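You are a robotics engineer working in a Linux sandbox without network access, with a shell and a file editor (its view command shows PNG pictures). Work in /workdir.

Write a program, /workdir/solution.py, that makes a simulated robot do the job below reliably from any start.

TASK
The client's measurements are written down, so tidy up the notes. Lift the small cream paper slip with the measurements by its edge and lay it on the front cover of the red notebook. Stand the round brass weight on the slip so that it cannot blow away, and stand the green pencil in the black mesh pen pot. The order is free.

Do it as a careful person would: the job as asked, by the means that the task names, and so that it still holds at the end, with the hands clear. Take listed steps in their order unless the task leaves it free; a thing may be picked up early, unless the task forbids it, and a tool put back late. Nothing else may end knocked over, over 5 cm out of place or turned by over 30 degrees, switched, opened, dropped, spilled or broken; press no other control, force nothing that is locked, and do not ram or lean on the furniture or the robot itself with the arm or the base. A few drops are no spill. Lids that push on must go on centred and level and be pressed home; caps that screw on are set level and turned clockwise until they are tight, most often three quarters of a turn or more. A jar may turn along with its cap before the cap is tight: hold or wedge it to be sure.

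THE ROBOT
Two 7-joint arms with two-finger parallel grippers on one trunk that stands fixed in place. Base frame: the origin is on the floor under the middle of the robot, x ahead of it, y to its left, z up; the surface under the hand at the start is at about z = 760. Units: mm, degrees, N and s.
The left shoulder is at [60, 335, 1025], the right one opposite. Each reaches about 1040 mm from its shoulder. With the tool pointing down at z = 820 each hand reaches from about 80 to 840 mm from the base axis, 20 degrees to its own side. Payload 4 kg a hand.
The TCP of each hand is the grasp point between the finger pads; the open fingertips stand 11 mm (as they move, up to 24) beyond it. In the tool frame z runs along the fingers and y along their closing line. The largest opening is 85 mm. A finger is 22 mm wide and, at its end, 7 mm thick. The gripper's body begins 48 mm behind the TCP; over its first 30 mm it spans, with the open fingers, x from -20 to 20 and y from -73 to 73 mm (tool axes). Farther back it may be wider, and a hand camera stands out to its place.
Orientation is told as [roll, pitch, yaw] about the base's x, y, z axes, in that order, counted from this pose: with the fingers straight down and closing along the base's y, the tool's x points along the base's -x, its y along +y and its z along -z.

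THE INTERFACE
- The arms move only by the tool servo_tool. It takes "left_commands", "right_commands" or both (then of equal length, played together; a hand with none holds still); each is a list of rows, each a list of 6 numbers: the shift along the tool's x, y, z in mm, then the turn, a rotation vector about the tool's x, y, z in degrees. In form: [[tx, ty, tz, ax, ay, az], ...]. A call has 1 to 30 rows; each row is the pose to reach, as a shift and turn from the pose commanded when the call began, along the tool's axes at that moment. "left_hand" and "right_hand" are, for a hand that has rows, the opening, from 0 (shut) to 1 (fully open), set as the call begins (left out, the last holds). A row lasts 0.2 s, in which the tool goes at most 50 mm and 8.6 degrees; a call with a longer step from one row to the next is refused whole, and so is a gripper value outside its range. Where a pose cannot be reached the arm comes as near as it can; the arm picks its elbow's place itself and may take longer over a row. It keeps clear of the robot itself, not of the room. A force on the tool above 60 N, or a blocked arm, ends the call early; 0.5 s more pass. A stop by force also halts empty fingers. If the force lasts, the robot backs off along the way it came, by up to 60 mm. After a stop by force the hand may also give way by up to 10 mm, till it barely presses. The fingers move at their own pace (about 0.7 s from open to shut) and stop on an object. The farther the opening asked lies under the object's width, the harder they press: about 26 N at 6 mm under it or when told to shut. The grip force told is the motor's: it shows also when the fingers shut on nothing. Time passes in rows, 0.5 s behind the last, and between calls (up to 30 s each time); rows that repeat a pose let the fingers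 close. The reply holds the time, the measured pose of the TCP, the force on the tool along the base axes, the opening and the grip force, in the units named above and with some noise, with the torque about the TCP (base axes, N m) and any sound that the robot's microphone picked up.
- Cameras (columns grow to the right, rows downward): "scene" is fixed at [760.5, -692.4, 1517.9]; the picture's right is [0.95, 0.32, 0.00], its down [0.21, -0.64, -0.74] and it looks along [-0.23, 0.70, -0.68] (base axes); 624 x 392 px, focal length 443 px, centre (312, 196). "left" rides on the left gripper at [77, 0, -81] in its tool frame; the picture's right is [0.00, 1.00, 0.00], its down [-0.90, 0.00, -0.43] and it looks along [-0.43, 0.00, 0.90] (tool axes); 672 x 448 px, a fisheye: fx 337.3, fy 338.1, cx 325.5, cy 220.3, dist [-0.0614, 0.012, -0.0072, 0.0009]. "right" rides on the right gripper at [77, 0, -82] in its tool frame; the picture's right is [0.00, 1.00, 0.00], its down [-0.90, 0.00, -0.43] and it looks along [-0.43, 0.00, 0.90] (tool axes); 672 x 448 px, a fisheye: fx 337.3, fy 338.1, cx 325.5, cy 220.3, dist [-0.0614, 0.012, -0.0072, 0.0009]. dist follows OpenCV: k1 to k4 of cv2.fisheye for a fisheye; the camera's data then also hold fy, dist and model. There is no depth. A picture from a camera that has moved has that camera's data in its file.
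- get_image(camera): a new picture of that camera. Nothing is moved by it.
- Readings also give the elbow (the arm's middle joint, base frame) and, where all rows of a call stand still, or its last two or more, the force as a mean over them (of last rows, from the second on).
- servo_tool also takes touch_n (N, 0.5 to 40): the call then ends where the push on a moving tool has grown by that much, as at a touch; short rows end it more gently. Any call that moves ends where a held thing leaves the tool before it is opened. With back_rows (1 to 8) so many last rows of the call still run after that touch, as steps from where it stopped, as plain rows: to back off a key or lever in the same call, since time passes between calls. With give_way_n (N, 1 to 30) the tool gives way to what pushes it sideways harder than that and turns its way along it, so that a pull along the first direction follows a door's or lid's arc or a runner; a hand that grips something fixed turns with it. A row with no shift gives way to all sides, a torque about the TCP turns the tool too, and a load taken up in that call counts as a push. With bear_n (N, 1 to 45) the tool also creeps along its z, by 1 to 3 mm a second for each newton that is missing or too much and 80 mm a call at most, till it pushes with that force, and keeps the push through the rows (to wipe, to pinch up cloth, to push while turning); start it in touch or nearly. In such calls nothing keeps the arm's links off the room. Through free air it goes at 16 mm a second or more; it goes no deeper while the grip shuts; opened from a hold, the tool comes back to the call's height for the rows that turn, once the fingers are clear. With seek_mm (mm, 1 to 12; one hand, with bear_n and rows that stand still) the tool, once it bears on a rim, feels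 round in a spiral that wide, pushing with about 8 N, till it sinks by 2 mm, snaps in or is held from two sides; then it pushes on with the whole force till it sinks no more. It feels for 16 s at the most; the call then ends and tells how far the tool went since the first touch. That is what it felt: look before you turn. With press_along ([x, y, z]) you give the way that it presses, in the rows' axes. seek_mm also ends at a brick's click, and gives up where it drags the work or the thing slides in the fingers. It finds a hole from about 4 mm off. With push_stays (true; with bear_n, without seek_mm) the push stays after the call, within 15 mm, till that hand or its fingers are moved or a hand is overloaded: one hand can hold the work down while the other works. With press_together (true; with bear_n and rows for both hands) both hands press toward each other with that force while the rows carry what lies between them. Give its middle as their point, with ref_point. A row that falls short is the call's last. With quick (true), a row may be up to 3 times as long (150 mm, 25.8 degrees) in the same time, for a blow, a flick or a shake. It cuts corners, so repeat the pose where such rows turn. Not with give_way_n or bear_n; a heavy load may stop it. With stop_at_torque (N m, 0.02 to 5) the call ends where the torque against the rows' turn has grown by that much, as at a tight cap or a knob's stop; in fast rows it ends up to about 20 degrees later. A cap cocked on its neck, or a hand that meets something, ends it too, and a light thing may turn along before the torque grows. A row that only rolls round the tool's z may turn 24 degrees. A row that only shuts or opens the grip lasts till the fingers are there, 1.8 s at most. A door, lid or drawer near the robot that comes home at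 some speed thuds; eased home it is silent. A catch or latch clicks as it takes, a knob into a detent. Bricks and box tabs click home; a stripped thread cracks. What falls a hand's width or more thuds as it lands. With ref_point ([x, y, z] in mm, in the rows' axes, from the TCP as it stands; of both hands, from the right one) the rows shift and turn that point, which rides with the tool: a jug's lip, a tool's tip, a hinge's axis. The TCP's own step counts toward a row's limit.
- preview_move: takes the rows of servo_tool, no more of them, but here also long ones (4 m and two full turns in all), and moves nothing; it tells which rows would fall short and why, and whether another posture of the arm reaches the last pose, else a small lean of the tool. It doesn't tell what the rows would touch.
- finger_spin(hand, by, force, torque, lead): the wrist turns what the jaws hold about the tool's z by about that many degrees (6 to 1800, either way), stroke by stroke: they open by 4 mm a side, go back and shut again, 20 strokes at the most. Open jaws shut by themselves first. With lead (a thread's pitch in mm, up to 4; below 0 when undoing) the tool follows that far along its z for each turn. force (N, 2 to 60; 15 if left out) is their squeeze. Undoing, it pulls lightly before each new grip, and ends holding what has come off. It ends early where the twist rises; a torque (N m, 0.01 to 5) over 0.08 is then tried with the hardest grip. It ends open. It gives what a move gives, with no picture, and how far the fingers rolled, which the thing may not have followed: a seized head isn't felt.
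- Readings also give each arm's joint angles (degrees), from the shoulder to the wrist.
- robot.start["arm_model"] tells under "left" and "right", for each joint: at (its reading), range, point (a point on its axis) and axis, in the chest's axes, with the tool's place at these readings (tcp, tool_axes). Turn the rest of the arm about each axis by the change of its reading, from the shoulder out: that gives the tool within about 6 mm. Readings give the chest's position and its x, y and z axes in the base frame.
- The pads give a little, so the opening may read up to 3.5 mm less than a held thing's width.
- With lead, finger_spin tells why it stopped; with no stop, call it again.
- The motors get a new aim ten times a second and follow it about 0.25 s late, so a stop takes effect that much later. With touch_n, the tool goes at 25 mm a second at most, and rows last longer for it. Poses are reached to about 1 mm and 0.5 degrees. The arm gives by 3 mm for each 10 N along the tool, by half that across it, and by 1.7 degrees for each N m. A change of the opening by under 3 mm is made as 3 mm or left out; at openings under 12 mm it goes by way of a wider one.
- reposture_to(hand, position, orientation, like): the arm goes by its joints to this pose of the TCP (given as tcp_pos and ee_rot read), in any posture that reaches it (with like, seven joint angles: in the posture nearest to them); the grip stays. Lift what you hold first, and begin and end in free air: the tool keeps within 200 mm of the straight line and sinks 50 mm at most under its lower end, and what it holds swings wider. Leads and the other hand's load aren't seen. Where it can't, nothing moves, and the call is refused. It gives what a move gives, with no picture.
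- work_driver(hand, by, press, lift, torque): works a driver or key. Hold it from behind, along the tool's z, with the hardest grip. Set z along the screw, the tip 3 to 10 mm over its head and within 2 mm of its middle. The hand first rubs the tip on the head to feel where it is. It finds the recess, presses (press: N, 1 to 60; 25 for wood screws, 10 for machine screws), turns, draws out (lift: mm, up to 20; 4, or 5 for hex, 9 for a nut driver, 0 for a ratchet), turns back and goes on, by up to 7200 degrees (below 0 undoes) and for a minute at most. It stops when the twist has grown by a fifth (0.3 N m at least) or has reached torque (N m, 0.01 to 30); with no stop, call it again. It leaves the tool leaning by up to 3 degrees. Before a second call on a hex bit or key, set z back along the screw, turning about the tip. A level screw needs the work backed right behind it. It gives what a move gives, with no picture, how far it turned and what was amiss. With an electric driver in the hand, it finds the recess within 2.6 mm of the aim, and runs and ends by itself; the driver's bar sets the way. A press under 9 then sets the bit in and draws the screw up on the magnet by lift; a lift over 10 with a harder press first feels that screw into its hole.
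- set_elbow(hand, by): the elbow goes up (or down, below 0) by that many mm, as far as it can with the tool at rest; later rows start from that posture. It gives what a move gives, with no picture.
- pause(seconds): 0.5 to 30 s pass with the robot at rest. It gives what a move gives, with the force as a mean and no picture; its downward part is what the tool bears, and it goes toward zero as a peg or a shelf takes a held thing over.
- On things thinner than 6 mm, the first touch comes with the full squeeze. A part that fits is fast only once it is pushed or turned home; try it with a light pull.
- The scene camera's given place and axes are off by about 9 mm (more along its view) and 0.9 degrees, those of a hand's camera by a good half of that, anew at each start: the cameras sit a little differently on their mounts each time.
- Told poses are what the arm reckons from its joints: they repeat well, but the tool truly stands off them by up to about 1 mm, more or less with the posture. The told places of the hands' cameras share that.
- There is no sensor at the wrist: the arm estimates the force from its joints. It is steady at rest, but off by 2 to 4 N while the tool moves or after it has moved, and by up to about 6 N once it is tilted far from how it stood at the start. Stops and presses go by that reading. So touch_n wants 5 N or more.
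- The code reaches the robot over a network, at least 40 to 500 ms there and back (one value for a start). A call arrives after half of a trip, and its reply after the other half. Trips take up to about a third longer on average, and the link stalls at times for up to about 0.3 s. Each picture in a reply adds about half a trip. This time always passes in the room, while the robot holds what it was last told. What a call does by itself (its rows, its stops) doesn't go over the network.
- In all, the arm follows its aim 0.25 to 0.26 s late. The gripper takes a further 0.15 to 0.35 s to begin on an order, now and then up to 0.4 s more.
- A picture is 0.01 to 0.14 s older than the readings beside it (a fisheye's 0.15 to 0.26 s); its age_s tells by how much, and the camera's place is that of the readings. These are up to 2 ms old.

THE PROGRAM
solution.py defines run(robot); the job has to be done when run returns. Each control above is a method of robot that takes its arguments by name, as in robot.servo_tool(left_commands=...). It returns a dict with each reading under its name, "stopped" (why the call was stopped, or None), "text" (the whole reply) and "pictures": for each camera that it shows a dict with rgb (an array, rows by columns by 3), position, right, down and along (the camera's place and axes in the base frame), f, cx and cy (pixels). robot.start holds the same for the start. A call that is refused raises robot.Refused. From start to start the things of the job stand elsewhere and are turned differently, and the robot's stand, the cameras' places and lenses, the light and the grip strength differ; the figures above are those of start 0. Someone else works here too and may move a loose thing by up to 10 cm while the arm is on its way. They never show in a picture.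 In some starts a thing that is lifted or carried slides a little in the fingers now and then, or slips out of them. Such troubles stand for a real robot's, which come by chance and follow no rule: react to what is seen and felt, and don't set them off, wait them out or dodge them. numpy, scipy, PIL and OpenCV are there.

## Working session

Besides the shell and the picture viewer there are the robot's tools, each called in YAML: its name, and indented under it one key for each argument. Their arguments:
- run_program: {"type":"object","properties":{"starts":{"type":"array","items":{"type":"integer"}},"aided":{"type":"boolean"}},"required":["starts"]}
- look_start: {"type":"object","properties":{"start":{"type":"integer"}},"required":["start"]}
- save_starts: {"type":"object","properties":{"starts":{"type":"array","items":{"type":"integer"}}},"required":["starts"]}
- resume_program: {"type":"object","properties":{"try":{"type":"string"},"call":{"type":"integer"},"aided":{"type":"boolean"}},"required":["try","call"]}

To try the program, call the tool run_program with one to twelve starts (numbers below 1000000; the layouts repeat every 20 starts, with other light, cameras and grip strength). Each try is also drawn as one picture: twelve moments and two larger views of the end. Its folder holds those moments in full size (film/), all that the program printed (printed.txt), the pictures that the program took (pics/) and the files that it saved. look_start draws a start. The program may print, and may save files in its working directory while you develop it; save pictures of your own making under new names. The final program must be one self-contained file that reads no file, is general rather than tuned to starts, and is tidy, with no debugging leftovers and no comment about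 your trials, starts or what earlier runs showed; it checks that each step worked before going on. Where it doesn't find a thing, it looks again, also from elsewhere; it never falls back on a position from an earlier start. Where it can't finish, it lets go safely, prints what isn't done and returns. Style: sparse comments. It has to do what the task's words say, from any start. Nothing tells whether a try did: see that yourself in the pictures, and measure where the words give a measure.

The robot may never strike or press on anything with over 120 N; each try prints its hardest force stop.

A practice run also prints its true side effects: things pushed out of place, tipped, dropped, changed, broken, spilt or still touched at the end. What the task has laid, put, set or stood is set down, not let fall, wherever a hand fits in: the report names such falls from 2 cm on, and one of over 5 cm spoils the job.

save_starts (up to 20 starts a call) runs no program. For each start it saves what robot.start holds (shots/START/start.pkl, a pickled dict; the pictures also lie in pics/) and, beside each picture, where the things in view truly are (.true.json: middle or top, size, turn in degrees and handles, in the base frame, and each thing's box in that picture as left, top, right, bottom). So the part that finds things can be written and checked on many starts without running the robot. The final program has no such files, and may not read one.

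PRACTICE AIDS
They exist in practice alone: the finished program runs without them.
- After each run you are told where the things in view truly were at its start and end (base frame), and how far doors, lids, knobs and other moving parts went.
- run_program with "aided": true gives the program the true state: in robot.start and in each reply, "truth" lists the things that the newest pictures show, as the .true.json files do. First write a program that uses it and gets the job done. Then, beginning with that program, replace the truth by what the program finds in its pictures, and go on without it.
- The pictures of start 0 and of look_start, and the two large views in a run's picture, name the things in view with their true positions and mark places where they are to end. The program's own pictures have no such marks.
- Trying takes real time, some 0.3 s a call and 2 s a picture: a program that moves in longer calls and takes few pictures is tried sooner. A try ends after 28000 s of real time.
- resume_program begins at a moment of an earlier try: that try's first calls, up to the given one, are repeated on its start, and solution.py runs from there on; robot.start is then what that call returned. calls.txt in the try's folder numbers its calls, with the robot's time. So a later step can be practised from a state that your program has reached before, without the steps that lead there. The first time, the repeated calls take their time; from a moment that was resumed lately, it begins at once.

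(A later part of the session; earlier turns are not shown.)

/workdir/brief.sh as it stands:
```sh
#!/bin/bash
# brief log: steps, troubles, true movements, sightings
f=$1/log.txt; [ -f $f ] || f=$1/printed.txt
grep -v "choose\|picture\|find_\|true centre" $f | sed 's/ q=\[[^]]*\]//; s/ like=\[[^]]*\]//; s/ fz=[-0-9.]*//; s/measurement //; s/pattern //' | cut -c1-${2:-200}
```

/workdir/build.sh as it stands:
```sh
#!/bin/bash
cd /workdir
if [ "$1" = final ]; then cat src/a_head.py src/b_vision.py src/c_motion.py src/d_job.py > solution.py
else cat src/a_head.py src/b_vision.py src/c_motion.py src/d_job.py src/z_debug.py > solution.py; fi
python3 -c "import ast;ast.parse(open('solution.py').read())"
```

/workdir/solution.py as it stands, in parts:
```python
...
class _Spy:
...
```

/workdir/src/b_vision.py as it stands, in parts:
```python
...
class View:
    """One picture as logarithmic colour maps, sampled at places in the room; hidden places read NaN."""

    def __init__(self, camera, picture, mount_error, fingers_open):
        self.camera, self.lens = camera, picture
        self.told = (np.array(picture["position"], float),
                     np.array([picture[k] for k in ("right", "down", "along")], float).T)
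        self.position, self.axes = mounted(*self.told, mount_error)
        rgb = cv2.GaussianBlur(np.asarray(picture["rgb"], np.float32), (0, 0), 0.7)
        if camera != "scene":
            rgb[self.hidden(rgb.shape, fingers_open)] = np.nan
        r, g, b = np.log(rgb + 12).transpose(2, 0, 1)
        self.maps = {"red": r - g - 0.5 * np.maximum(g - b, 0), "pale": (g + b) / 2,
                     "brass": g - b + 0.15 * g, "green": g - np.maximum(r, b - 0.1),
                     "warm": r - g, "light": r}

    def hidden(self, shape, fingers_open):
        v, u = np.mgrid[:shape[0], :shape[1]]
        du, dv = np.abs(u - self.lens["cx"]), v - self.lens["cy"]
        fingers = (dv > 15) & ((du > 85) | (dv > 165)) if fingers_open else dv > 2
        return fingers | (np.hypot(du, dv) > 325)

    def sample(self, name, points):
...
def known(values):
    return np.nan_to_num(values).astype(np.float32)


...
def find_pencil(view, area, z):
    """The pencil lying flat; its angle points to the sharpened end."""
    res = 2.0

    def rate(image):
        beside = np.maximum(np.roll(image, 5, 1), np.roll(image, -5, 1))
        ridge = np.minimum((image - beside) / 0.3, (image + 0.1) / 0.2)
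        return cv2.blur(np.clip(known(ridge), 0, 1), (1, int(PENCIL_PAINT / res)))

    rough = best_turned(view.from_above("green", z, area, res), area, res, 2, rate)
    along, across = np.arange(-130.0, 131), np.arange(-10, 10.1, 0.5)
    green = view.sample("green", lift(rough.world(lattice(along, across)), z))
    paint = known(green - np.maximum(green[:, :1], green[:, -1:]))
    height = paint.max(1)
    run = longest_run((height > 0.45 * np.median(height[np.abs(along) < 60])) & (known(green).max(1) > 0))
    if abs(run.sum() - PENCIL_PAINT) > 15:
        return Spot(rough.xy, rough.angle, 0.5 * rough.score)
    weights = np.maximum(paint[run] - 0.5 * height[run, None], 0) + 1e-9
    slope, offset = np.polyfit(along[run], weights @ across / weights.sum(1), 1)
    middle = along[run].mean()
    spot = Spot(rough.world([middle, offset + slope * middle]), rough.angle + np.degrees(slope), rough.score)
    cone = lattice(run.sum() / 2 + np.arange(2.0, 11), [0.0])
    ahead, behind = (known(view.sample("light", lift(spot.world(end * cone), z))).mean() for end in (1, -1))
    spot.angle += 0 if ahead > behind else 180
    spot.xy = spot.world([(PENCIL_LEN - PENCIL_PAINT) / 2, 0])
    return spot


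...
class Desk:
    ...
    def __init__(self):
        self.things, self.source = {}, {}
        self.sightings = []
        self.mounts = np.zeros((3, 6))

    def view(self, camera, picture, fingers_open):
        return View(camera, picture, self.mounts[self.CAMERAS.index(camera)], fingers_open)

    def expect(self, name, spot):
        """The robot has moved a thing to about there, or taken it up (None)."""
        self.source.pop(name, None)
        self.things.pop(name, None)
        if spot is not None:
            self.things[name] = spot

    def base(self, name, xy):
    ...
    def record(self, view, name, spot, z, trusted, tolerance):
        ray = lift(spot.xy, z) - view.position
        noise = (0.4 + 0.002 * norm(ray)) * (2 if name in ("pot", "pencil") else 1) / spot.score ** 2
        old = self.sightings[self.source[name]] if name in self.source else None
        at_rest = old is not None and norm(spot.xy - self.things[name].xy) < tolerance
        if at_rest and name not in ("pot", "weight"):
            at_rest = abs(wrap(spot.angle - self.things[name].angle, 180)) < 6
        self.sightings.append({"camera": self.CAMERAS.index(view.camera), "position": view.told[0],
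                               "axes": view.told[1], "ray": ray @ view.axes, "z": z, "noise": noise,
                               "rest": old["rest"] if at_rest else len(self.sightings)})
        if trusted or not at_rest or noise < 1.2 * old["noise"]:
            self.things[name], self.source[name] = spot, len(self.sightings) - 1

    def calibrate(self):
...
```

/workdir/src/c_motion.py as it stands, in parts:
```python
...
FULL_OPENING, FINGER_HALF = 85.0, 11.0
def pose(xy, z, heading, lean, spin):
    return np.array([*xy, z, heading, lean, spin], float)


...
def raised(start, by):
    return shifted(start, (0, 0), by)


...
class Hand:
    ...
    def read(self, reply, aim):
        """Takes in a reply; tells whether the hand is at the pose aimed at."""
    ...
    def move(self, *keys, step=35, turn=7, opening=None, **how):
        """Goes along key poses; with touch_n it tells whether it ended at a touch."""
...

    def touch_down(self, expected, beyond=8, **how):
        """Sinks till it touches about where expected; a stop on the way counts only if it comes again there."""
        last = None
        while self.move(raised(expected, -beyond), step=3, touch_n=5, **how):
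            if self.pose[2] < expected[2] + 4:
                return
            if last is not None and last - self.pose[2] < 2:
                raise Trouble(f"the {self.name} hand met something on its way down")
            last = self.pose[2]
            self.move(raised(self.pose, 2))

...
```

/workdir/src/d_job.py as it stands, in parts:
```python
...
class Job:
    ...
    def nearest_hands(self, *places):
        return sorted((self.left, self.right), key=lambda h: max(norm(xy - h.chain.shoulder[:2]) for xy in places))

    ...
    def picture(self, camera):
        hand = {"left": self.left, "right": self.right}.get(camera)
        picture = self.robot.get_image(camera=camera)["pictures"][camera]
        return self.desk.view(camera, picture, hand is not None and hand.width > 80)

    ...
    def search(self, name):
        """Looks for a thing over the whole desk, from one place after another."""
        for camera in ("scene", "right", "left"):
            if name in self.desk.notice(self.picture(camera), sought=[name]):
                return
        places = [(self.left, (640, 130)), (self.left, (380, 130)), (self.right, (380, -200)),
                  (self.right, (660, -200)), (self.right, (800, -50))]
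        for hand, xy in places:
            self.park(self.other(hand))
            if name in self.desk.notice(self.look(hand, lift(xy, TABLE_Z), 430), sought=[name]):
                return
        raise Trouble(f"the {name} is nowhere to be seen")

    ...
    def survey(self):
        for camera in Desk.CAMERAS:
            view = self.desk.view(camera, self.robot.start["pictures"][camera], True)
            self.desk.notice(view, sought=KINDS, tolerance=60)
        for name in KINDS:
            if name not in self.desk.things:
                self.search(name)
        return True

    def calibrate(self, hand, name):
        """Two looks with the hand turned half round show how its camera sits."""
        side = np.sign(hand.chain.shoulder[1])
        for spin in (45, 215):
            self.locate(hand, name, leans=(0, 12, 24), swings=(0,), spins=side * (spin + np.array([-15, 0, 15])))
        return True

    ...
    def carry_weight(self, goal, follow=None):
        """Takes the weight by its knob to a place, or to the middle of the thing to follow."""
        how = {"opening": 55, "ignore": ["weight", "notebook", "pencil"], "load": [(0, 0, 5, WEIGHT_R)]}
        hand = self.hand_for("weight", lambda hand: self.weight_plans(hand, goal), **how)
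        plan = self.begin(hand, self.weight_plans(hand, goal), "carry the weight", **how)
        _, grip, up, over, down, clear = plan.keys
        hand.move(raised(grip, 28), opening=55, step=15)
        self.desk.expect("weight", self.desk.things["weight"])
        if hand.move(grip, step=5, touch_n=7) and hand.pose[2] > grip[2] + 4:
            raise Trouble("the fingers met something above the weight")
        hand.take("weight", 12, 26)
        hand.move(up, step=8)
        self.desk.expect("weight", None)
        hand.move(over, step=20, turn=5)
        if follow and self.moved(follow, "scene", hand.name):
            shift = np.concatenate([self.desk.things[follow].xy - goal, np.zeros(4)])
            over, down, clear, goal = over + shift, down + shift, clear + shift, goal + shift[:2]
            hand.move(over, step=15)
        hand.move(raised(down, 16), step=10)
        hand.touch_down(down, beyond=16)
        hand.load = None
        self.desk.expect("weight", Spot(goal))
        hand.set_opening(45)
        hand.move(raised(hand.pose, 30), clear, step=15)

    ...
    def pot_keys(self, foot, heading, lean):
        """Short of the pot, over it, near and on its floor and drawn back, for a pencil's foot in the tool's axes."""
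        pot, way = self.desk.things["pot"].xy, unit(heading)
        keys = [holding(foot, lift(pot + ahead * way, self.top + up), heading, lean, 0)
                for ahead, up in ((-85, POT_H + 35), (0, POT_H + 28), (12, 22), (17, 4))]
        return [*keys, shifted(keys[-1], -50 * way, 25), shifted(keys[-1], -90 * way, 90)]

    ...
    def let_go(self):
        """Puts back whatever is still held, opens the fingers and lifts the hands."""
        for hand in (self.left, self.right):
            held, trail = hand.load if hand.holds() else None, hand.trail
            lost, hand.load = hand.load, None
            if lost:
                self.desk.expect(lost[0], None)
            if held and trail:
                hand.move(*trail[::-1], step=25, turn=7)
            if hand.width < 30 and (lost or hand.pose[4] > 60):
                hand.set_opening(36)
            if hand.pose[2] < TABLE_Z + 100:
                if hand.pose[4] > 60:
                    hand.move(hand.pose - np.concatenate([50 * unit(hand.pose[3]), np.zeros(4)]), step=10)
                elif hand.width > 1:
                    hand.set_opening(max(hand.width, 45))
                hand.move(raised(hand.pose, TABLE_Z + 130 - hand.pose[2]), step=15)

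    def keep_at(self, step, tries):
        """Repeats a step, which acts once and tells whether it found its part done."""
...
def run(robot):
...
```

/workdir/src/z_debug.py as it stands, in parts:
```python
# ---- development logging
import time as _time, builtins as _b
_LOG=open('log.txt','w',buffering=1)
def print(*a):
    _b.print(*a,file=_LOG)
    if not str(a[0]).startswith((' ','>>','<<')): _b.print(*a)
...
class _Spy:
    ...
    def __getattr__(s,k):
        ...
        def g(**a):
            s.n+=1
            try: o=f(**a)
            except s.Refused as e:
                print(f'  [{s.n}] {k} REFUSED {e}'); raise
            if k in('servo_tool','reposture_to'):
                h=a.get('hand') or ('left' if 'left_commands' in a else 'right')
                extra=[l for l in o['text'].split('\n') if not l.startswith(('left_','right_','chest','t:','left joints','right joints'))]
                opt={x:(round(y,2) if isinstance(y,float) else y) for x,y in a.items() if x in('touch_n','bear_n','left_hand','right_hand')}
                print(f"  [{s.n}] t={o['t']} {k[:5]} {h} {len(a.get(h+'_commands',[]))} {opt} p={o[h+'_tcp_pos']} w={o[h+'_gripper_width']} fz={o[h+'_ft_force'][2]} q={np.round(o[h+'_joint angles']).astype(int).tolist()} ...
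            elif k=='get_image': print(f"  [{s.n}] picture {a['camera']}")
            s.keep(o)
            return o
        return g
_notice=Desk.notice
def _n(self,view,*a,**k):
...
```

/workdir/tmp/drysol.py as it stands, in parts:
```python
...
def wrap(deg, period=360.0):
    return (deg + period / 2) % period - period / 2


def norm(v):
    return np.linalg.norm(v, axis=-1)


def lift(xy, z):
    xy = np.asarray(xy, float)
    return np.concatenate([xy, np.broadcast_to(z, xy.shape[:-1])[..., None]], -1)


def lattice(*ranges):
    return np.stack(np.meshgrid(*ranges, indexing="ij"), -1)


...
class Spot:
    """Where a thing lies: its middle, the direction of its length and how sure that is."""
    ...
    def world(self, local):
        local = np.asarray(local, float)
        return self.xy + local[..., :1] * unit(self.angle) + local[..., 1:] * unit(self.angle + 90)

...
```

View /workdir/tmp/m.png

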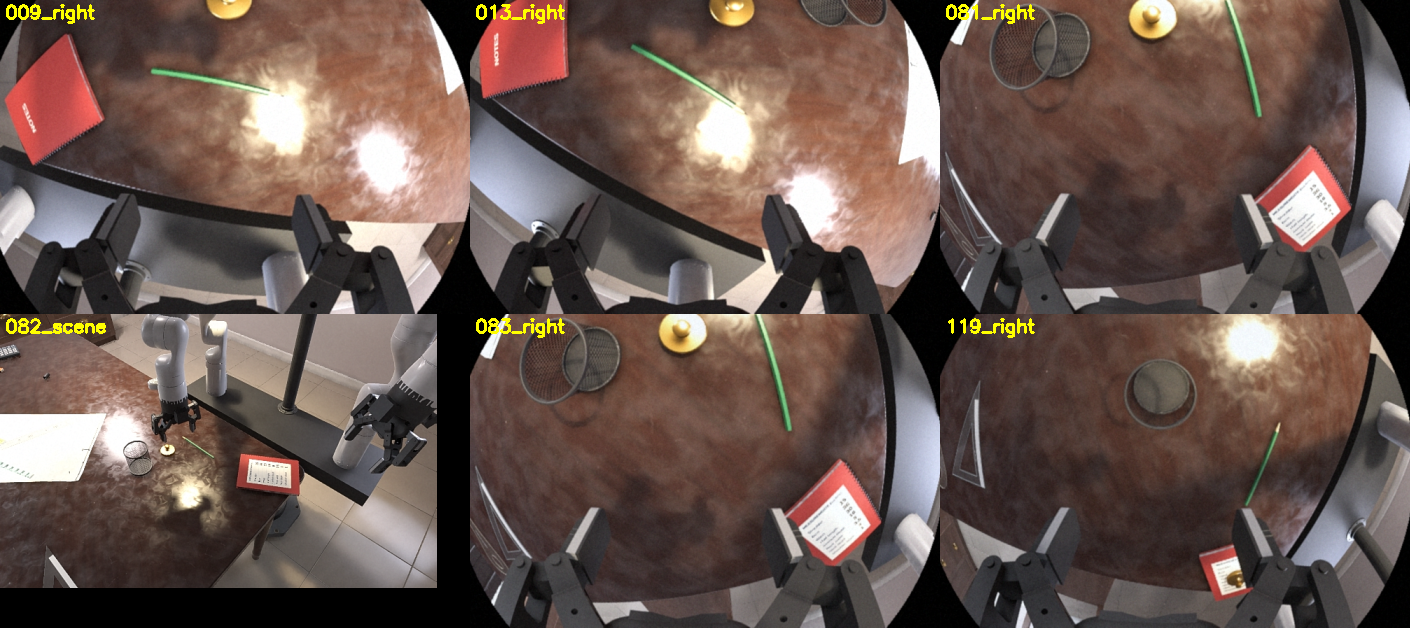

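```bash
cd /workdir && python3 - <<'EOF'
p='src/b_vision.py'; s=open(p).read()
s=s.replace('''    cone = lattice(run.sum() / 2 + np.arange(2.0, 11), [0.0])
    ahead, behind = (known(view.sample("light", lift(spot.world(end * cone), z))).mean() for end in (1, -1))
    spot.angle += 0 if ahead > behind else 180
''','''    cone = lattice(run.sum() / 2 + np.arange(3.0, 11), [0.0, -8, 8])
    ahead, behind = (view.sample("light", lift(spot.world(end * cone), z)).mean(0) @ [1, -0.5, -0.5]
                     for end in (1, -1))
    if not abs(ahead - behind) > 0.08:
        return Spot(spot.xy, spot.angle, 0.5 * spot.score)
    spot.angle += 0 if ahead > behind else 180
''')
s=s.replace('''            at_rest = abs(wrap(spot.angle - self.things[name].angle, 180)) < 6
''','''            at_rest = abs(wrap(spot.angle - self.things[name].angle, 360 if name == "pencil" else 180)) < 6
''')
s=s.replace("mount_error, fingers_open):","mount_error, opening):").replace("self.hidden(rgb.shape, fingers_open)","self.hidden(rgb.shape, opening)")
s=s.replace('''    def hidden(self, shape, fingers_open):''','''    def hidden(self, shape, opening):''')
s=s.replace('''        fingers = (dv > 15) & ((du > 85) | (dv > 165)) if fingers_open else dv > 2
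''','''        fingers = (dv > 15) & ((du > opening - 2) | (dv > 2 * opening))
''')
s=s.replace('''    def view(self, camera, picture, fingers_open):
        return View(camera, picture, self.mounts[self.CAMERAS.index(camera)], fingers_open)''','''    def view(self, camera, picture, opening):
        return View(camera, picture, self.mounts[self.CAMERAS.index(camera)], opening)''')
open(p,'w').write(s)

p='src/c_motion.py'; s=open(p).read()
s=s.replace('''    def touch_down(self, expected, beyond=8, **how):
        """Sinks till it touches about where expected; a stop on the way counts only if it comes again there."""
        last = None
        while self.move(raised(expected, -beyond), step=3, touch_n=5, **how):
            if self.pose[2] < expected[2] + 4:
''','''    def touch_down(self, expected, early=4, beyond=8):
        """Sinks till it touches about where expected; a stop on the way counts only if it comes again there."""
        last = None
        while self.move(raised(expected, -beyond), step=3, touch_n=5):
            if self.pose[2] < expected[2] + early:
''')
open(p,'w').write(s)

p='src/d_job.py'; s=open(p).read()
s=s.replace("return self.desk.view(camera, picture, hand is not None and hand.width > 80)","return self.desk.view(camera, picture, hand and hand.width)")
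s=s.replace('self.robot.start["pictures"][camera], True)','self.robot.start["pictures"][camera], FULL_OPENING)')
s=s.replace('''        hand.move(raised(down, 16), step=10)
        hand.touch_down(down, beyond=16)
''','''        hand.move(raised(down, 18), step=10)
        hand.touch_down(down, early=13, beyond=16)
''')
s=s.replace("hand.touch_down(down, beyond=16)\n        hand.load, self.pencil_put","hand.touch_down(down, early=20, beyond=16)\n        hand.load, self.pencil_put")
s=s.replace('''        places = [(self.left, (640, 130)), (self.left, (380, 130)), (self.right, (380, -200)),
                  (self.right, (660, -200)), (self.right, (800, -50))]
        for hand, xy in places:
''','''        places = [(640, 130), (380, 130), (380, -200), (660, -200), (800, -50)]
        if name in self.desk.last_places:
            last = self.desk.last_places[name]
            places = [last, *sorted(places, key=lambda xy: norm(xy - last))]
        for xy in places:
            hand = self.nearest_hands(xy)[0]
''')
s=s.replace("self.desk.expect(\"weight\", None)","self.desk.expect(\"weight\", None)")
open(p,'w').write(s)
p='src/b_vision.py'; s=open(p).read()
s=s.replace("        self.things, self.source = {}, {}\n","        self.things, self.source, self.last_places = {}, {}, {}\n")
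s=s.replace("""        if spot is not None:
            self.things[name] = spot
""","""        if spot is not None:
            self.things[name], self.last_places[name] = spot, spot.xy
""")
s=s.replace("""            self.things[name], self.source[name] = spot, len(self.sightings) - 1
""","""            self.expect(name, spot)
            self.source[name] = len(self.sightings) - 1
""")
open(p,'w').write(s)
p='src/d_job.py'; s=open(p).read()
s=s.replace("""                self.desk.expect(lost[0], None)
""","""                self.desk.expect(lost[0], None)
                self.desk.last_places[lost[0]] = (trail[0] if held and trail else hand.pose)[:2]
""")
open(p,'w').write(s)

p='src/z_debug.py'; s=open(p).read()
s=s.replace("""elif k=='get_image': print(f"  [{s.n}] picture {a['camera']}")""","""elif k=='get_image':
                print(f"  [{s.n}] picture {a['camera']}")
                _json.dump({'n':s.n,'camera':a['camera'],'w':s.w.get(a['camera']),'truth':o.get('truth')},_PICS); _PICS.write('\\n'); _PICS.flush()
            for h in('left','right'): s.w[h]=o.get(h+'_gripper_width',s.w.get(h))""")
s=s.replace("s.n=0;","s.n=0; s.w={};").replace("import time as _time,","_PICS=open('pics.jsonl','w')\nimport json as _json, time as _time,")
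open(p,'w').write(s)
EOF
./build.sh; OMP_NUM_THREADS=1 python3 dry.py 2 | cut -c1-200
```

```text
done
== 2 t=173 calls=69 pics=19 short=0 cpu=3 draw:19 lay_slip:5 carry_slip:5 carry_slip:26 hand_for/R:1 carry_weight/R:1 hand_for/R:23 carry_pencil/R:23
```

run_program:
  starts: [7,8,9,10,11,12,13,14,15,16,17,18]
  aided: true

```text
start 7: the program ran to its end; ended at 226 s after 90 calls; force stops 0; side effects: none; picture: runs/012_start7/film.png
truly, at the start (base frame, mm): measurement slip middle [700.0, 190.0, 760.0], its own corners [[635.0, 126.0, 760.0], [739.0, 108.0, 760.0], [765.0, 254.0, 760.0], [661.0, 272.0, 760.0]], 100% lying open; notebook middle [304.0, 153.0, 766.0], turned 15.0 degrees; pattern weight middle [506.0, 13.0, 777.0], turned -12.0 degrees; pencil middle [400.0, -71.0, 763.0], turned -90.0 degrees; pen pot middle [508.0, -146.0, 809.0], turned -131.0 degrees
truly, at the end (base frame, mm): measurement slip middle [306.0, 151.0, 773.0], its own corners [[328.0, 239.0, 773.0], [230.0, 200.0, 773.0], [284.0, 62.0, 773.0], [382.0, 101.0, 774.0]], 100% lying open; notebook middle [304.0, 153.0, 767.0], turned 15.0 degrees; pattern weight middle [306.0, 151.0, 790.0], turned -15.0 degrees; pencil middle [537.0, -151.0, 847.0], turned -5.0 degrees; pen pot middle [508.0, -146.0, 809.0], turned -131.0 degrees
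done

start 8: the program ran to its end; ended at 216 s after 88 calls; force stops 0; side effects: none; picture: runs/012_start8/film.png
truly, at the start (base frame, mm): measurement slip middle [700.0, 140.0, 760.0], its own corners [[635.0, 76.0, 760.0], [739.0, 58.0, 760.0], [765.0, 204.0, 760.0], [661.0, 222.0, 760.0]], 100% lying open; notebook middle [379.0, 141.0, 766.0], turned -17.0 degrees; pattern weight middle [647.0, 6.0, 777.0], turned -141.0 degrees; pencil middle [400.0, -121.0, 763.0], turned -90.0 degrees; pen pot middle [521.0, -203.0, 809.0], turned 160.0 degrees
truly, at the end (base frame, mm): measurement slip middle [382.0, 143.0, 773.0], its own corners [[312.0, 86.0, 773.0], [413.0, 58.0, 773.0], [453.0, 200.0, 773.0], [352.0, 229.0, 773.0]], 100% lying open; notebook middle [379.0, 141.0, 766.0], turned -17.0 degrees; pattern weight middle [383.0, 143.0, 790.0], turned -140.0 degrees; pencil middle [526.0, -234.0, 849.0], turned -84.0 degrees; pen pot middle [521.0, -203.0, 809.0], turned 160.0 degrees
done

start 9: the program ran to its end; ended at 239 s after 99 calls; force stops 0; side effects: none; picture: runs/012_start9/film.png
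truly, at the start (base frame, mm): measurement slip middle [700.0, 90.0, 760.0], its own corners [[635.0, 26.0, 760.0], [739.0, 8.0, 760.0], [765.0, 154.0, 760.0], [661.0, 172.0, 760.0]], 100% lying open; notebook middle [330.0, 98.0, 766.0], turned 11.0 degrees; pattern weight middle [687.0, -59.0, 777.0], turned -60.0 degrees; pencil middle [400.0, -171.0, 763.0], turned -90.0 degrees; pen pot middle [665.0, -272.0, 809.0], turned 170.0 degrees
truly, at the end (base frame, mm): measurement slip middle [335.0, 97.0, 773.0], its own corners [[296.0, 15.0, 773.0], [400.0, 34.0, 773.0], [373.0, 179.0, 773.0], [270.0, 161.0, 773.0]], 100% lying open; notebook middle [330.0, 98.0, 766.0], turned 11.0 degrees; pattern weight middle [335.0, 98.0, 790.0], turned -59.0 degrees; pencil middle [672.0, -302.0, 849.0], turned -74.0 degrees; pen pot middle [665.0, -272.0, 809.0], turned 170.0 degrees
done

start 10: the program ran to its end; ended at 230 s after 88 calls; force stops 0; side effects: none; picture: runs/012_start10/film.png
truly, at the start (base frame, mm): measurement slip middle [755.0, 86.0, 760.0], its own corners [[690.0, 23.0, 760.0], [793.0, 3.0, 760.0], [821.0, 148.0, 760.0], [718.0, 168.0, 760.0]], 100% lying open; notebook middle [590.0, 82.0, 766.0], turned 152.0 degrees; pattern weight middle [737.0, -212.0, 777.0], turned 116.0 degrees; pencil middle [450.0, -171.0, 763.0], turned -90.0 degrees; pen pot middle [575.0, -287.0, 809.0], turned 156.0 degrees
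truly, at the end (base frame, mm): measurement slip middle [589.0, 83.0, 773.0], its own corners [[508.0, 42.0, 773.0], [601.0, -7.0, 773.0], [670.0, 124.0, 773.0], [578.0, 173.0, 773.0]], 100% lying open; notebook middle [590.0, 82.0, 766.0], turned 152.0 degrees; pattern weight middle [590.0, 81.0, 790.0], turned 115.0 degrees; pencil middle [605.0, -295.0, 849.0], turned -14.0 degrees; pen pot middle [575.0, -287.0, 809.0], turned 156.0 degrees
done

start 11: the program ran to its end; ended at 276 s after 126 calls; force stops 0; side effects: none; picture: runs/012_start11/film.png
truly, at the start (base frame, mm): measurement slip middle [700.0, 190.0, 760.0], its own corners [[635.0, 126.0, 760.0], [739.0, 108.0, 760.0], [765.0, 254.0, 760.0], [661.0, 272.0, 760.0]], 100% lying open; notebook middle [313.0, 203.0, 766.0], turned 173.0 degrees; pattern weight middle [695.0, -89.0, 777.0], turned 101.0 degrees; pencil middle [400.0, -71.0, 763.0], turned -90.0 degrees; pen pot middle [708.0, -205.0, 809.0], turned -122.0 degrees
truly, at the end (base frame, mm): measurement slip middle [310.0, 202.0, 773.0], its own corners [[245.0, 138.0, 773.0], [349.0, 120.0, 773.0], [374.0, 266.0, 773.0], [271.0, 284.0, 773.0]], 100% lying open; notebook middle [313.0, 203.0, 766.0], turned 173.0 degrees; pattern weight middle [310.0, 205.0, 790.0], turned 101.0 degrees; pencil middle [739.0, -213.0, 849.0], turned -49.0 degrees; pen pot middle [710.0, -206.0, 809.0], turned -123.0 degrees
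trying again: the weight slipped out of the fingers
trying again: the weight slipped out of the fingers
trying again: the weight slipped out of the fingers
done

start 12: the program ran to its end; ended at 222 s after 88 calls; force stops 0; side effects: none; picture: runs/012_start12/film.png
truly, at the start (base frame, mm): measurement slip middle [750.0, 140.0, 760.0], its own corners [[685.0, 76.0, 760.0], [789.0, 58.0, 760.0], [815.0, 204.0, 760.0], [711.0, 222.0, 760.0]], 100% lying open; notebook middle [460.0, 110.0, 766.0], turned -57.0 degrees; pattern weight middle [648.0, 113.0, 777.0], turned -117.0 degrees; pencil middle [450.0, -121.0, 763.0], turned -90.0 degrees; pen pot middle [656.0, -245.0, 809.0], turned -179.0 degrees
truly, at the end (base frame, mm): measurement slip middle [461.0, 109.0, 773.0], its own corners [[372.0, 96.0, 773.0], [445.0, 20.0, 773.0], [551.0, 123.0, 773.0], [478.0, 199.0, 773.0]], 100% lying open; notebook middle [460.0, 110.0, 766.0], turned -57.0 degrees; pattern weight middle [464.0, 108.0, 790.0], turned -118.0 degrees; pencil middle [663.0, -275.0, 849.0], turned -74.0 degrees; pen pot middle [656.0, -246.0, 809.0], turned -179.0 degrees
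done

start 13: the program ran to its end; ended at 211 s after 97 calls; force stops 0; side effects: none; picture: runs/012_start13/film.png
truly, at the start (base frame, mm): measurement slip middle [700.0, 190.0, 760.0], its own corners [[635.0, 126.0, 760.0], [739.0, 108.0, 760.0], [765.0, 254.0, 760.0], [661.0, 272.0, 760.0]], 100% lying open; notebook middle [356.0, 136.0, 766.0], turned -5.0 degrees; pattern weight middle [578.0, 178.0, 777.0], turned 2.0 degrees; pencil middle [400.0, -71.0, 763.0], turned -90.0 degrees; pen pot middle [593.0, -136.0, 809.0], turned 106.0 degrees
truly, at the end (base frame, mm): measurement slip middle [359.0, 137.0, 773.0], its own corners [[303.0, 66.0, 773.0], [408.0, 60.0, 773.0], [416.0, 208.0, 773.0], [311.0, 214.0, 773.0]], 100% lying open; notebook middle [356.0, 136.0, 766.0], turned -5.0 degrees; pattern weight middle [361.0, 135.0, 790.0], turned 0.0 degrees; pencil middle [593.0, -105.0, 849.0], turned 90.0 degrees; pen pot middle [593.0, -136.0, 809.0], turned 106.0 degrees
done

start 14: the program ran to its end; ended at 224 s after 88 calls; force stops 0; side effects: none; picture: runs/012_start14/film.png
truly, at the start (base frame, mm): measurement slip middle [700.0, 90.0, 760.0], its own corners [[635.0, 26.0, 760.0], [739.0, 8.0, 760.0], [765.0, 154.0, 760.0], [661.0, 172.0, 760.0]], 100% lying open; notebook middle [294.0, 17.0, 766.0], turned -94.0 degrees; pattern weight middle [653.0, -73.0, 777.0], turned -168.0 degrees; pencil middle [400.0, -171.0, 763.0], turned -90.0 degrees; pen pot middle [602.0, -269.0, 809.0], turned 172.0 degrees
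truly, at the end (base frame, mm): measurement slip middle [294.0, 14.0, 773.0], its own corners [[224.0, 72.0, 773.0], [216.0, -33.0, 773.0], [364.0, -43.0, 773.0], [371.0, 62.0, 773.0]], 100% lying open; notebook middle [294.0, 17.0, 766.0], turned -94.0 degrees; pattern weight middle [296.0, 16.0, 790.0], turned -171.0 degrees; pencil middle [616.0, -297.0, 849.0], turned -60.0 degrees; pen pot middle [602.0, -270.0, 809.0], turned 172.0 degrees
done

start 15: the program ran to its end; ended at 289 s after 106 calls; force stops 0; side effects: none; picture: runs/012_start15/film.png
truly, at the start (base frame, mm): measurement slip middle [700.0, 140.0, 760.0], its own corners [[635.0, 76.0, 760.0], [739.0, 58.0, 760.0], [765.0, 204.0, 760.0], [661.0, 222.0, 760.0]], 100% lying open; notebook middle [336.0, 96.0, 766.0], turned 59.0 degrees; pattern weight middle [755.0, -35.0, 777.0], turned 72.0 degrees; pencil middle [400.0, -121.0, 763.0], turned -90.0 degrees; pen pot middle [761.0, -236.0, 809.0], turned -66.0 degrees
truly, at the end (base frame, mm): measurement slip middle [336.0, 99.0, 773.0], its own corners [[301.0, 182.0, 773.0], [246.0, 93.0, 773.0], [372.0, 15.0, 773.0], [427.0, 105.0, 773.0]], 100% lying open; notebook middle [336.0, 96.0, 766.0], turned 59.0 degrees; pattern weight middle [335.0, 100.0, 790.0], turned 66.0 degrees; pencil middle [793.0, -246.0, 849.0], turned -47.0 degrees; pen pot middle [764.0, -237.0, 809.0], turned -66.0 degrees
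trying again: the fingers missed the weight
done

start 16: the program ran to its end; ended at 231 s after 98 calls; force stops 0; side effects: none; picture: runs/012_start16/film.png
truly, at the start (base frame, mm): measurement slip middle [700.0, 140.0, 760.0], its own corners [[635.0, 76.0, 760.0], [739.0, 58.0, 760.0], [765.0, 204.0, 760.0], [661.0, 222.0, 760.0]], 100% lying open; notebook middle [307.0, 100.0, 766.0], turned 34.0 degrees; pattern weight middle [581.0, 71.0, 777.0], turned 90.0 degrees; pencil middle [400.0, -121.0, 763.0], turned -90.0 degrees; pen pot middle [634.0, -184.0, 809.0], turned 107.0 degrees
truly, at the end (base frame, mm): measurement slip middle [310.0, 101.0, 773.0], its own corners [[308.0, 10.0, 773.0], [395.0, 69.0, 773.0], [313.0, 192.0, 773.0], [226.0, 133.0, 773.0]], 100% lying open; notebook middle [307.0, 100.0, 766.0], turned 34.0 degrees; pattern weight middle [310.0, 101.0, 790.0], turned 88.0 degrees; pencil middle [656.0, -206.0, 849.0], turned -44.0 degrees; pen pot middle [634.0, -184.0, 809.0], turned 107.0 degrees
done

start 17: the program ran to its end; ended at 246 s after 88 calls; force stops 0; side effects: none; picture: runs/012_start17/film.png
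truly, at the start (base frame, mm): measurement slip middle [700.0, 140.0, 760.0], its own corners [[635.0, 76.0, 760.0], [739.0, 58.0, 760.0], [765.0, 204.0, 760.0], [661.0, 222.0, 760.0]], 100% lying open; notebook middle [370.0, 204.0, 766.0], turned 90.0 degrees; pattern weight middle [763.0, -83.0, 777.0], turned 132.0 degrees; pencil middle [400.0, -121.0, 763.0], turned -90.0 degrees; pen pot middle [595.0, -201.0, 809.0], turned -18.0 degrees
truly, at the end (base frame, mm): measurement slip middle [368.0, 203.0, 773.0], its own corners [[288.0, 246.0, 773.0], [302.0, 142.0, 773.0], [448.0, 161.0, 773.0], [435.0, 265.0, 773.0]], 100% lying open; notebook middle [370.0, 204.0, 766.0], turned 90.0 degrees; pattern weight middle [368.0, 203.0, 790.0], turned 126.0 degrees; pencil middle [625.0, -206.0, 850.0], turned -48.0 degrees; pen pot middle [595.0, -201.0, 809.0], turned -18.0 degrees
done

start 18: the program ran to its end; ended at 247 s after 98 calls; force stops 0; side effects: none; picture: runs/012_start18/film.png
truly, at the start (base frame, mm): measurement slip middle [750.0, 140.0, 760.0], its own corners [[685.0, 76.0, 760.0], [789.0, 58.0, 760.0], [815.0, 204.0, 760.0], [711.0, 222.0, 760.0]], 100% lying open; notebook middle [427.0, 69.0, 766.0], turned -99.0 degrees; pattern weight middle [800.0, -97.0, 777.0], turned 129.0 degrees; pencil middle [450.0, -121.0, 763.0], turned -90.0 degrees; pen pot middle [792.0, -243.0, 809.0], turned 92.0 degrees
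truly, at the end (base frame, mm): measurement slip middle [427.0, 64.0, 773.0], its own corners [[362.0, 128.0, 773.0], [345.0, 24.0, 773.0], [491.0, 1.0, 773.0], [508.0, 104.0, 774.0]], 100% lying open; notebook middle [427.0, 69.0, 766.0], turned -99.0 degrees; pattern weight middle [424.0, 67.0, 790.0], turned 129.0 degrees; pencil middle [816.0, -264.0, 849.0], turned -12.0 degrees; pen pot middle [793.0, -244.0, 809.0], turned 92.0 degrees
done
```

```bash
cd /workdir && ./brief.sh runs/012_start11 200 | sed -n '/carry_weight/,/stand_pencil/p' | grep -v "saw" | head -70; for n in 9 13 16 18 15; do echo "== $n: $(./brief.sh runs/012_start$n | grep '^>>' | tr -d '>' | tr -d '\n')"; done
```

```text
>> carry_weight
  [44] t=128.5 repos left 0 {} p=[423.7, 394.6, 1132.9] w=84.9 
  [45] t=132.5 repos right 0 {} p=[657.1, -73.4, 951.6] w=85.2 
  [48] t=135.9 servo right 4 {} p=[696.6, -89.5, 885.1] w=85.2 
  [49] t=137.4 servo right 4 {'right_hand': 0.65} p=[695.4, -89.8, 828.6] w=55.2 
  [50] t=139.2 servo right 6 {'touch_n': 7} p=[695.7, -89.3, 799.6] w=55.2 
  [51] t=140.9 servo right 1 {'right_hand': 0.0} p=[695.5, -89.5, 800.1] w=18.3 
  [52] t=142.6 servo right 5 {} p=[695.6, -89.8, 838.7] w=0.0 ['stopped in row 5 (right hand): the held thing left the tool; the commanded pose is now the measured one']
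trying again: the weight slipped out of the fingers
>> let_go
  [53] t=143.9 servo right 1 {'right_hand': 0.42} p=[695.8, -89.6, 839.0] w=36.0 
  [54] t=145.1 servo right 1 {'right_hand': 0.53} p=[695.8, -89.6, 839.0] w=44.7 
  [55] t=146.9 servo right 6 {} p=[695.4, -89.1, 913.7] w=44.7 
>> weigh_down
>> search
>> carry_weight
  [57] t=148.6 servo right 3 {} p=[659.0, -74.9, 952.8] w=44.7 
  [58] t=150.0 servo right 1 {'right_hand': 1.0} p=[659.3, -74.7, 952.4] w=84.9 
  [60] t=152.4 servo right 4 {} p=[696.6, -89.2, 884.8] w=84.9 
  [61] t=153.8 servo right 4 {'right_hand': 0.65} p=[696.0, -89.6, 829.4] w=54.9 
  [62] t=155.6 servo right 6 {'touch_n': 7} p=[695.3, -89.9, 799.4] w=54.9 
  [63] t=157.1 servo right 1 {'right_hand': 0.0} p=[695.6, -89.5, 799.9] w=18.3 
  [64] t=158.7 servo right 5 {} p=[695.6, -89.9, 838.4] w=18.3 
      ~ weight [696.0, -89.0, 777.0] -> [695.0, -89.0, 816.0] yaw 94.0 tilt 0
  [65] t=159.9 servo right 25 {} p=[645.6, -51.0, 838.6] w=0.0 ['stopped in row 4 (right hand): the held thing left the tool; the commanded pose is now the measured one']
      ~ weight [695.0, -89.0, 816.0] -> [680.0, -77.0, 777.0] yaw 95.0 tilt 0
trying again: the weight slipped out of the fingers
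>> let_go
  [66] t=161.3 servo right 1 {'right_hand': 0.42} p=[645.7, -50.6, 838.9] w=36.0 
  [67] t=162.5 servo right 1 {'right_hand': 0.53} p=[645.7, -50.6, 838.9] w=44.7 
  [68] t=164.2 servo right 6 {} p=[645.2, -50.7, 914.2] w=44.7 
>> weigh_down
>> search
>> carry_weight
  [70] t=166.2 servo right 4 {} p=[642.7, -62.6, 951.8] w=44.7 
  [71] t=167.6 servo right 1 {'right_hand': 1.0} p=[642.7, -62.4, 951.8] w=84.9 
  [73] t=169.9 servo right 4 {} p=[679.2, -77.8, 884.2] w=84.9 
  [74] t=171.3 servo right 4 {'right_hand': 0.65} p=[681.2, -77.3, 829.3] w=54.9 
  [75] t=173.1 servo right 6 {'touch_n': 7} p=[679.5, -77.6, 799.8] w=54.9 
  [76] t=174.6 servo right 1 {'right_hand': 0.0} p=[679.5, -77.6, 800.3] w=18.3 
  [77] t=176.2 servo right 5 {} p=[679.8, -77.0, 838.0] w=18.3 
      ~ weight [680.0, -77.0, 777.0] -> [680.0, -77.0, 815.0] yaw 95.0 tilt 0
  [78] t=178.2 servo right 24 {} p=[572.3, 5.5, 838.5] w=0.0 ['stopped in row 8 (right hand): the held thing left the tool; the commanded pose is now the measured one']
      ~ weight [680.0, -77.0, 815.0] -> [606.0, -19.0, 777.0] yaw 96.0 tilt 0
trying again: the weight slipped out of the fingers
>> let_go
  [79] t=179.6 servo right 1 {'right_hand': 0.42} p=[572.2, 5.7, 838.5] w=36.0 
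  [80] t=180.7 servo right 1 {'right_hand': 0.53} p=[572.3, 5.7, 838.5] w=44.7 
  [81] t=182.5 servo right 6 {} p=[572.5, 5.5, 914.0] w=44.7 
>> weigh_down
>> search
>> carry_weight
  [83] t=184.8 servo right 5 {} p=[565.8, -9.4, 952.0] w=44.7 
  [84] t=186.2 servo right 1 {'right_hand': 1.0} p=[565.8, -9.2, 952.1] w=84.9 
  [86] t=188.6 servo right 4 {} p=[606.0, -19.8, 884.9] w=84.9 
  [87] t=189.9 servo right 4 {'right_hand': 0.65} p=[606.4, -19.6, 827.9] w=54.9 
  [88] t=191.7 servo right 6 {'touch_n': 7} p=[606.4, -19.8, 800.6] w=54.9 
  [89] t=193.3 servo right 1 {'right_hand': 0.0} p=[606.2, -19.8, 800.6] w=18.9 
  [90] t=194.8 servo right 5 {} p=[606.4, -19.5, 838.4] w=18.9 
      ~ weight [605.0, -19.0, 777.0] -> [606.0, -19.0, 815.0] yaw 96.0 tilt 1
  [91] t=199.2 servo right 19 {} p=[310.5, 202.1, 838.5] w=18.3 
      ~ weight [606.0, -19.0, 815.0] -> [310.0, 203.0, 815.0] yaw 99.0 tilt 0
  [93] t=200.3 servo right 1 {} p=[311.0, 204.9, 831.8] w=18.3 
      ~ weight [310.0, 203.0, 815.0] -> [311.0, 205.0, 808.0] yaw 99.0 tilt 1
  [94] t=202.7 servo right 12 {'touch_n': 5} p=[310.3, 204.1, 814.0] w=18.3 ['TOUCH 9 ']
      ~ weight [311.0, 205.0, 808.0] -> [310.0, 205.0, 790.0] yaw 99.0 tilt 0
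  [95] t=203.9 servo right 1 {'right_hand': 0.53} p=[311.0, 203.4, 814.4] w=45.6 
  [96] t=205.7 servo right 6 {} p=[310.3, 203.5, 903.1] w=45.6 
<< weigh_down False
>> weigh_down
== 9:  lay_slip slide_to_edge lay_slip carry_slip lay_slip straighten lay_slip weigh_down carry_weight weigh_down stand_pencil carry_pencil stand_pencil
== 13:  search search lay_slip slide_to_edge lay_slip carry_slip lay_slip weigh_down carry_weight weigh_down stand_pencil carry_pencil stand_pencil
== 16:  lay_slip slide_to_edge lay_slip carry_slip lay_slip straighten lay_slip weigh_down carry_weight weigh_down stand_pencil carry_pencil stand_pencil
== 18:  lay_slip slide_to_edge lay_slip carry_slip lay_slip straighten lay_slip weigh_down carry_weight weigh_down stand_pencil carry_pencil stand_pencil
== 15:  lay_slip slide_to_edge lay_slip carry_slip lay_slip straighten lay_slip weigh_down carry_weight let_go weigh_down carry_weight weigh_down stand_pencil carry_pencil stand_pencil
```

```bash
cd /workdir && sed -i 's/(12, 22), (17, 4))\]/(11, 22), (15, 4))]/' src/d_job.py && ./build.sh && cat >> solution.py <<'EOF'

def run(robot):
    job = Job(_Spy(robot))
    job.keep_at(job.survey, 2)
    job.keep_at(lambda: job.calibrate(job.right, "pencil"), 1)
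    print(job.keep_at(job.stand_pencil, 7))
EOF
```

```text
(no output)
```

run_program:
  starts: [2,3,5,11,15]
  aided: true

```text
start 2: the program ran to its end; ended at 108 s after 49 calls; force stops 0; side effects: none; picture: runs/013_start2/film.png
truly, at the start (base frame, mm): measurement slip middle [700.0, 140.0, 760.0], its own corners [[635.0, 76.0, 760.0], [739.0, 58.0, 760.0], [765.0, 204.0, 760.0], [661.0, 222.0, 760.0]], 100% lying open; notebook middle [326.0, 158.0, 766.0], turned 33.0 degrees; pattern weight middle [506.0, -111.0, 777.0], turned 150.0 degrees; pencil middle [400.0, -121.0, 763.0], turned -90.0 degrees; pen pot middle [605.0, -202.0, 809.0], turned -4.0 degrees
truly, at the end (base frame, mm): measurement slip middle [700.0, 140.0, 760.0], its own corners [[635.0, 76.0, 760.0], [739.0, 58.0, 760.0], [765.0, 204.0, 760.0], [661.0, 222.0, 760.0]], 100% lying open; notebook middle [326.0, 158.0, 766.0], turned 33.0 degrees; pattern weight middle [506.0, -111.0, 777.0], turned 150.0 degrees; pencil middle [631.0, -219.0, 849.0], turned -28.0 degrees; pen pot middle [605.0, -202.0, 809.0], turned -4.0 degrees
True

start 3: the program ran to its end; ended at 96 s after 49 calls; force stops 0; side effects: none; picture: runs/013_start3/film.png
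truly, at the start (base frame, mm): measurement slip middle [750.0, 90.0, 760.0], its own corners [[685.0, 26.0, 760.0], [789.0, 8.0, 760.0], [815.0, 154.0, 760.0], [711.0, 172.0, 760.0]], 100% lying open; notebook middle [569.0, 41.0, 766.0], turned 11.0 degrees; pattern weight middle [721.0, -186.0, 777.0], turned 137.0 degrees; pencil middle [450.0, -171.0, 763.0], turned -90.0 degrees; pen pot middle [606.0, -308.0, 809.0], turned 119.0 degrees
truly, at the end (base frame, mm): measurement slip middle [750.0, 90.0, 760.0], its own corners [[685.0, 26.0, 760.0], [789.0, 8.0, 760.0], [815.0, 154.0, 760.0], [711.0, 172.0, 760.0]], 100% lying open; notebook middle [569.0, 41.0, 766.0], turned 11.0 degrees; pattern weight middle [721.0, -186.0, 777.0], turned 137.0 degrees; pencil middle [621.0, -335.0, 849.0], turned -60.0 degrees; pen pot middle [606.0, -308.0, 809.0], turned 119.0 degrees
True

start 5: the program ran to its end; ended at 77 s after 33 calls; force stops 0; side effects: none; picture: runs/013_start5/film.png
truly, at the start (base frame, mm): measurement slip middle [750.0, 140.0, 760.0], its own corners [[685.0, 76.0, 760.0], [789.0, 58.0, 760.0], [815.0, 204.0, 760.0], [711.0, 222.0, 760.0]], 100% lying open; notebook middle [402.0, 133.0, 766.0], turned -44.0 degrees; pattern weight middle [634.0, 47.0, 777.0], turned 166.0 degrees; pencil middle [450.0, -121.0, 763.0], turned -90.0 degrees; pen pot middle [673.0, -227.0, 809.0], turned -100.0 degrees
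truly, at the end (base frame, mm): measurement slip middle [750.0, 140.0, 760.0], its own corners [[685.0, 76.0, 760.0], [789.0, 58.0, 760.0], [815.0, 204.0, 760.0], [711.0, 222.0, 760.0]], 100% lying open; notebook middle [402.0, 133.0, 766.0], turned -44.0 degrees; pattern weight middle [634.0, 47.0, 777.0], turned 166.0 degrees; pencil middle [683.0, -256.0, 849.0], turned -68.0 degrees; pen pot middle [673.0, -227.0, 809.0], turned -100.0 degrees
True

start 11: the program ran to its end; ended at 79 s after 33 calls; force stops 0; side effects: none; picture: runs/013_start11/film.png
truly, at the start (base frame, mm): measurement slip middle [700.0, 190.0, 760.0], its own corners [[635.0, 126.0, 760.0], [739.0, 108.0, 760.0], [765.0, 254.0, 760.0], [661.0, 272.0, 760.0]], 100% lying open; notebook middle [313.0, 203.0, 766.0], turned 173.0 degrees; pattern weight middle [695.0, -89.0, 777.0], turned 101.0 degrees; pencil middle [400.0, -71.0, 763.0], turned -90.0 degrees; pen pot middle [708.0, -205.0, 809.0], turned -122.0 degrees
truly, at the end (base frame, mm): measurement slip middle [700.0, 190.0, 760.0], its own corners [[635.0, 126.0, 760.0], [739.0, 108.0, 760.0], [765.0, 254.0, 760.0], [661.0, 272.0, 760.0]], 100% lying open; notebook middle [313.0, 203.0, 766.0], turned 173.0 degrees; pattern weight middle [695.0, -89.0, 777.0], turned 101.0 degrees; pencil middle [738.0, -213.0, 849.0], turned -17.0 degrees; pen pot middle [708.0, -205.0, 809.0], turned -122.0 degrees
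True

start 15: the program ran to its end; ended at 87 s after 33 calls; force stops 0; side effects: none; picture: runs/013_start15/film.png
truly, at the start (base frame, mm): measurement slip middle [700.0, 140.0, 760.0], its own corners [[635.0, 76.0, 760.0], [739.0, 58.0, 760.0], [765.0, 204.0, 760.0], [661.0, 222.0, 760.0]], 100% lying open; notebook middle [336.0, 96.0, 766.0], turned 59.0 degrees; pattern weight middle [755.0, -35.0, 777.0], turned 72.0 degrees; pencil middle [400.0, -121.0, 763.0], turned -90.0 degrees; pen pot middle [761.0, -236.0, 809.0], turned -66.0 degrees
truly, at the end (base frame, mm): measurement slip middle [700.0, 140.0, 760.0], its own corners [[635.0, 76.0, 760.0], [739.0, 58.0, 760.0], [765.0, 204.0, 760.0], [661.0, 222.0, 760.0]], 100% lying open; notebook middle [336.0, 96.0, 766.0], turned 59.0 degrees; pattern weight middle [755.0, -35.0, 777.0], turned 72.0 degrees; pencil middle [794.0, -238.0, 849.0], turned 0.0 degrees; pen pot middle [763.0, -236.0, 809.0], turned -65.0 degrees
True
```

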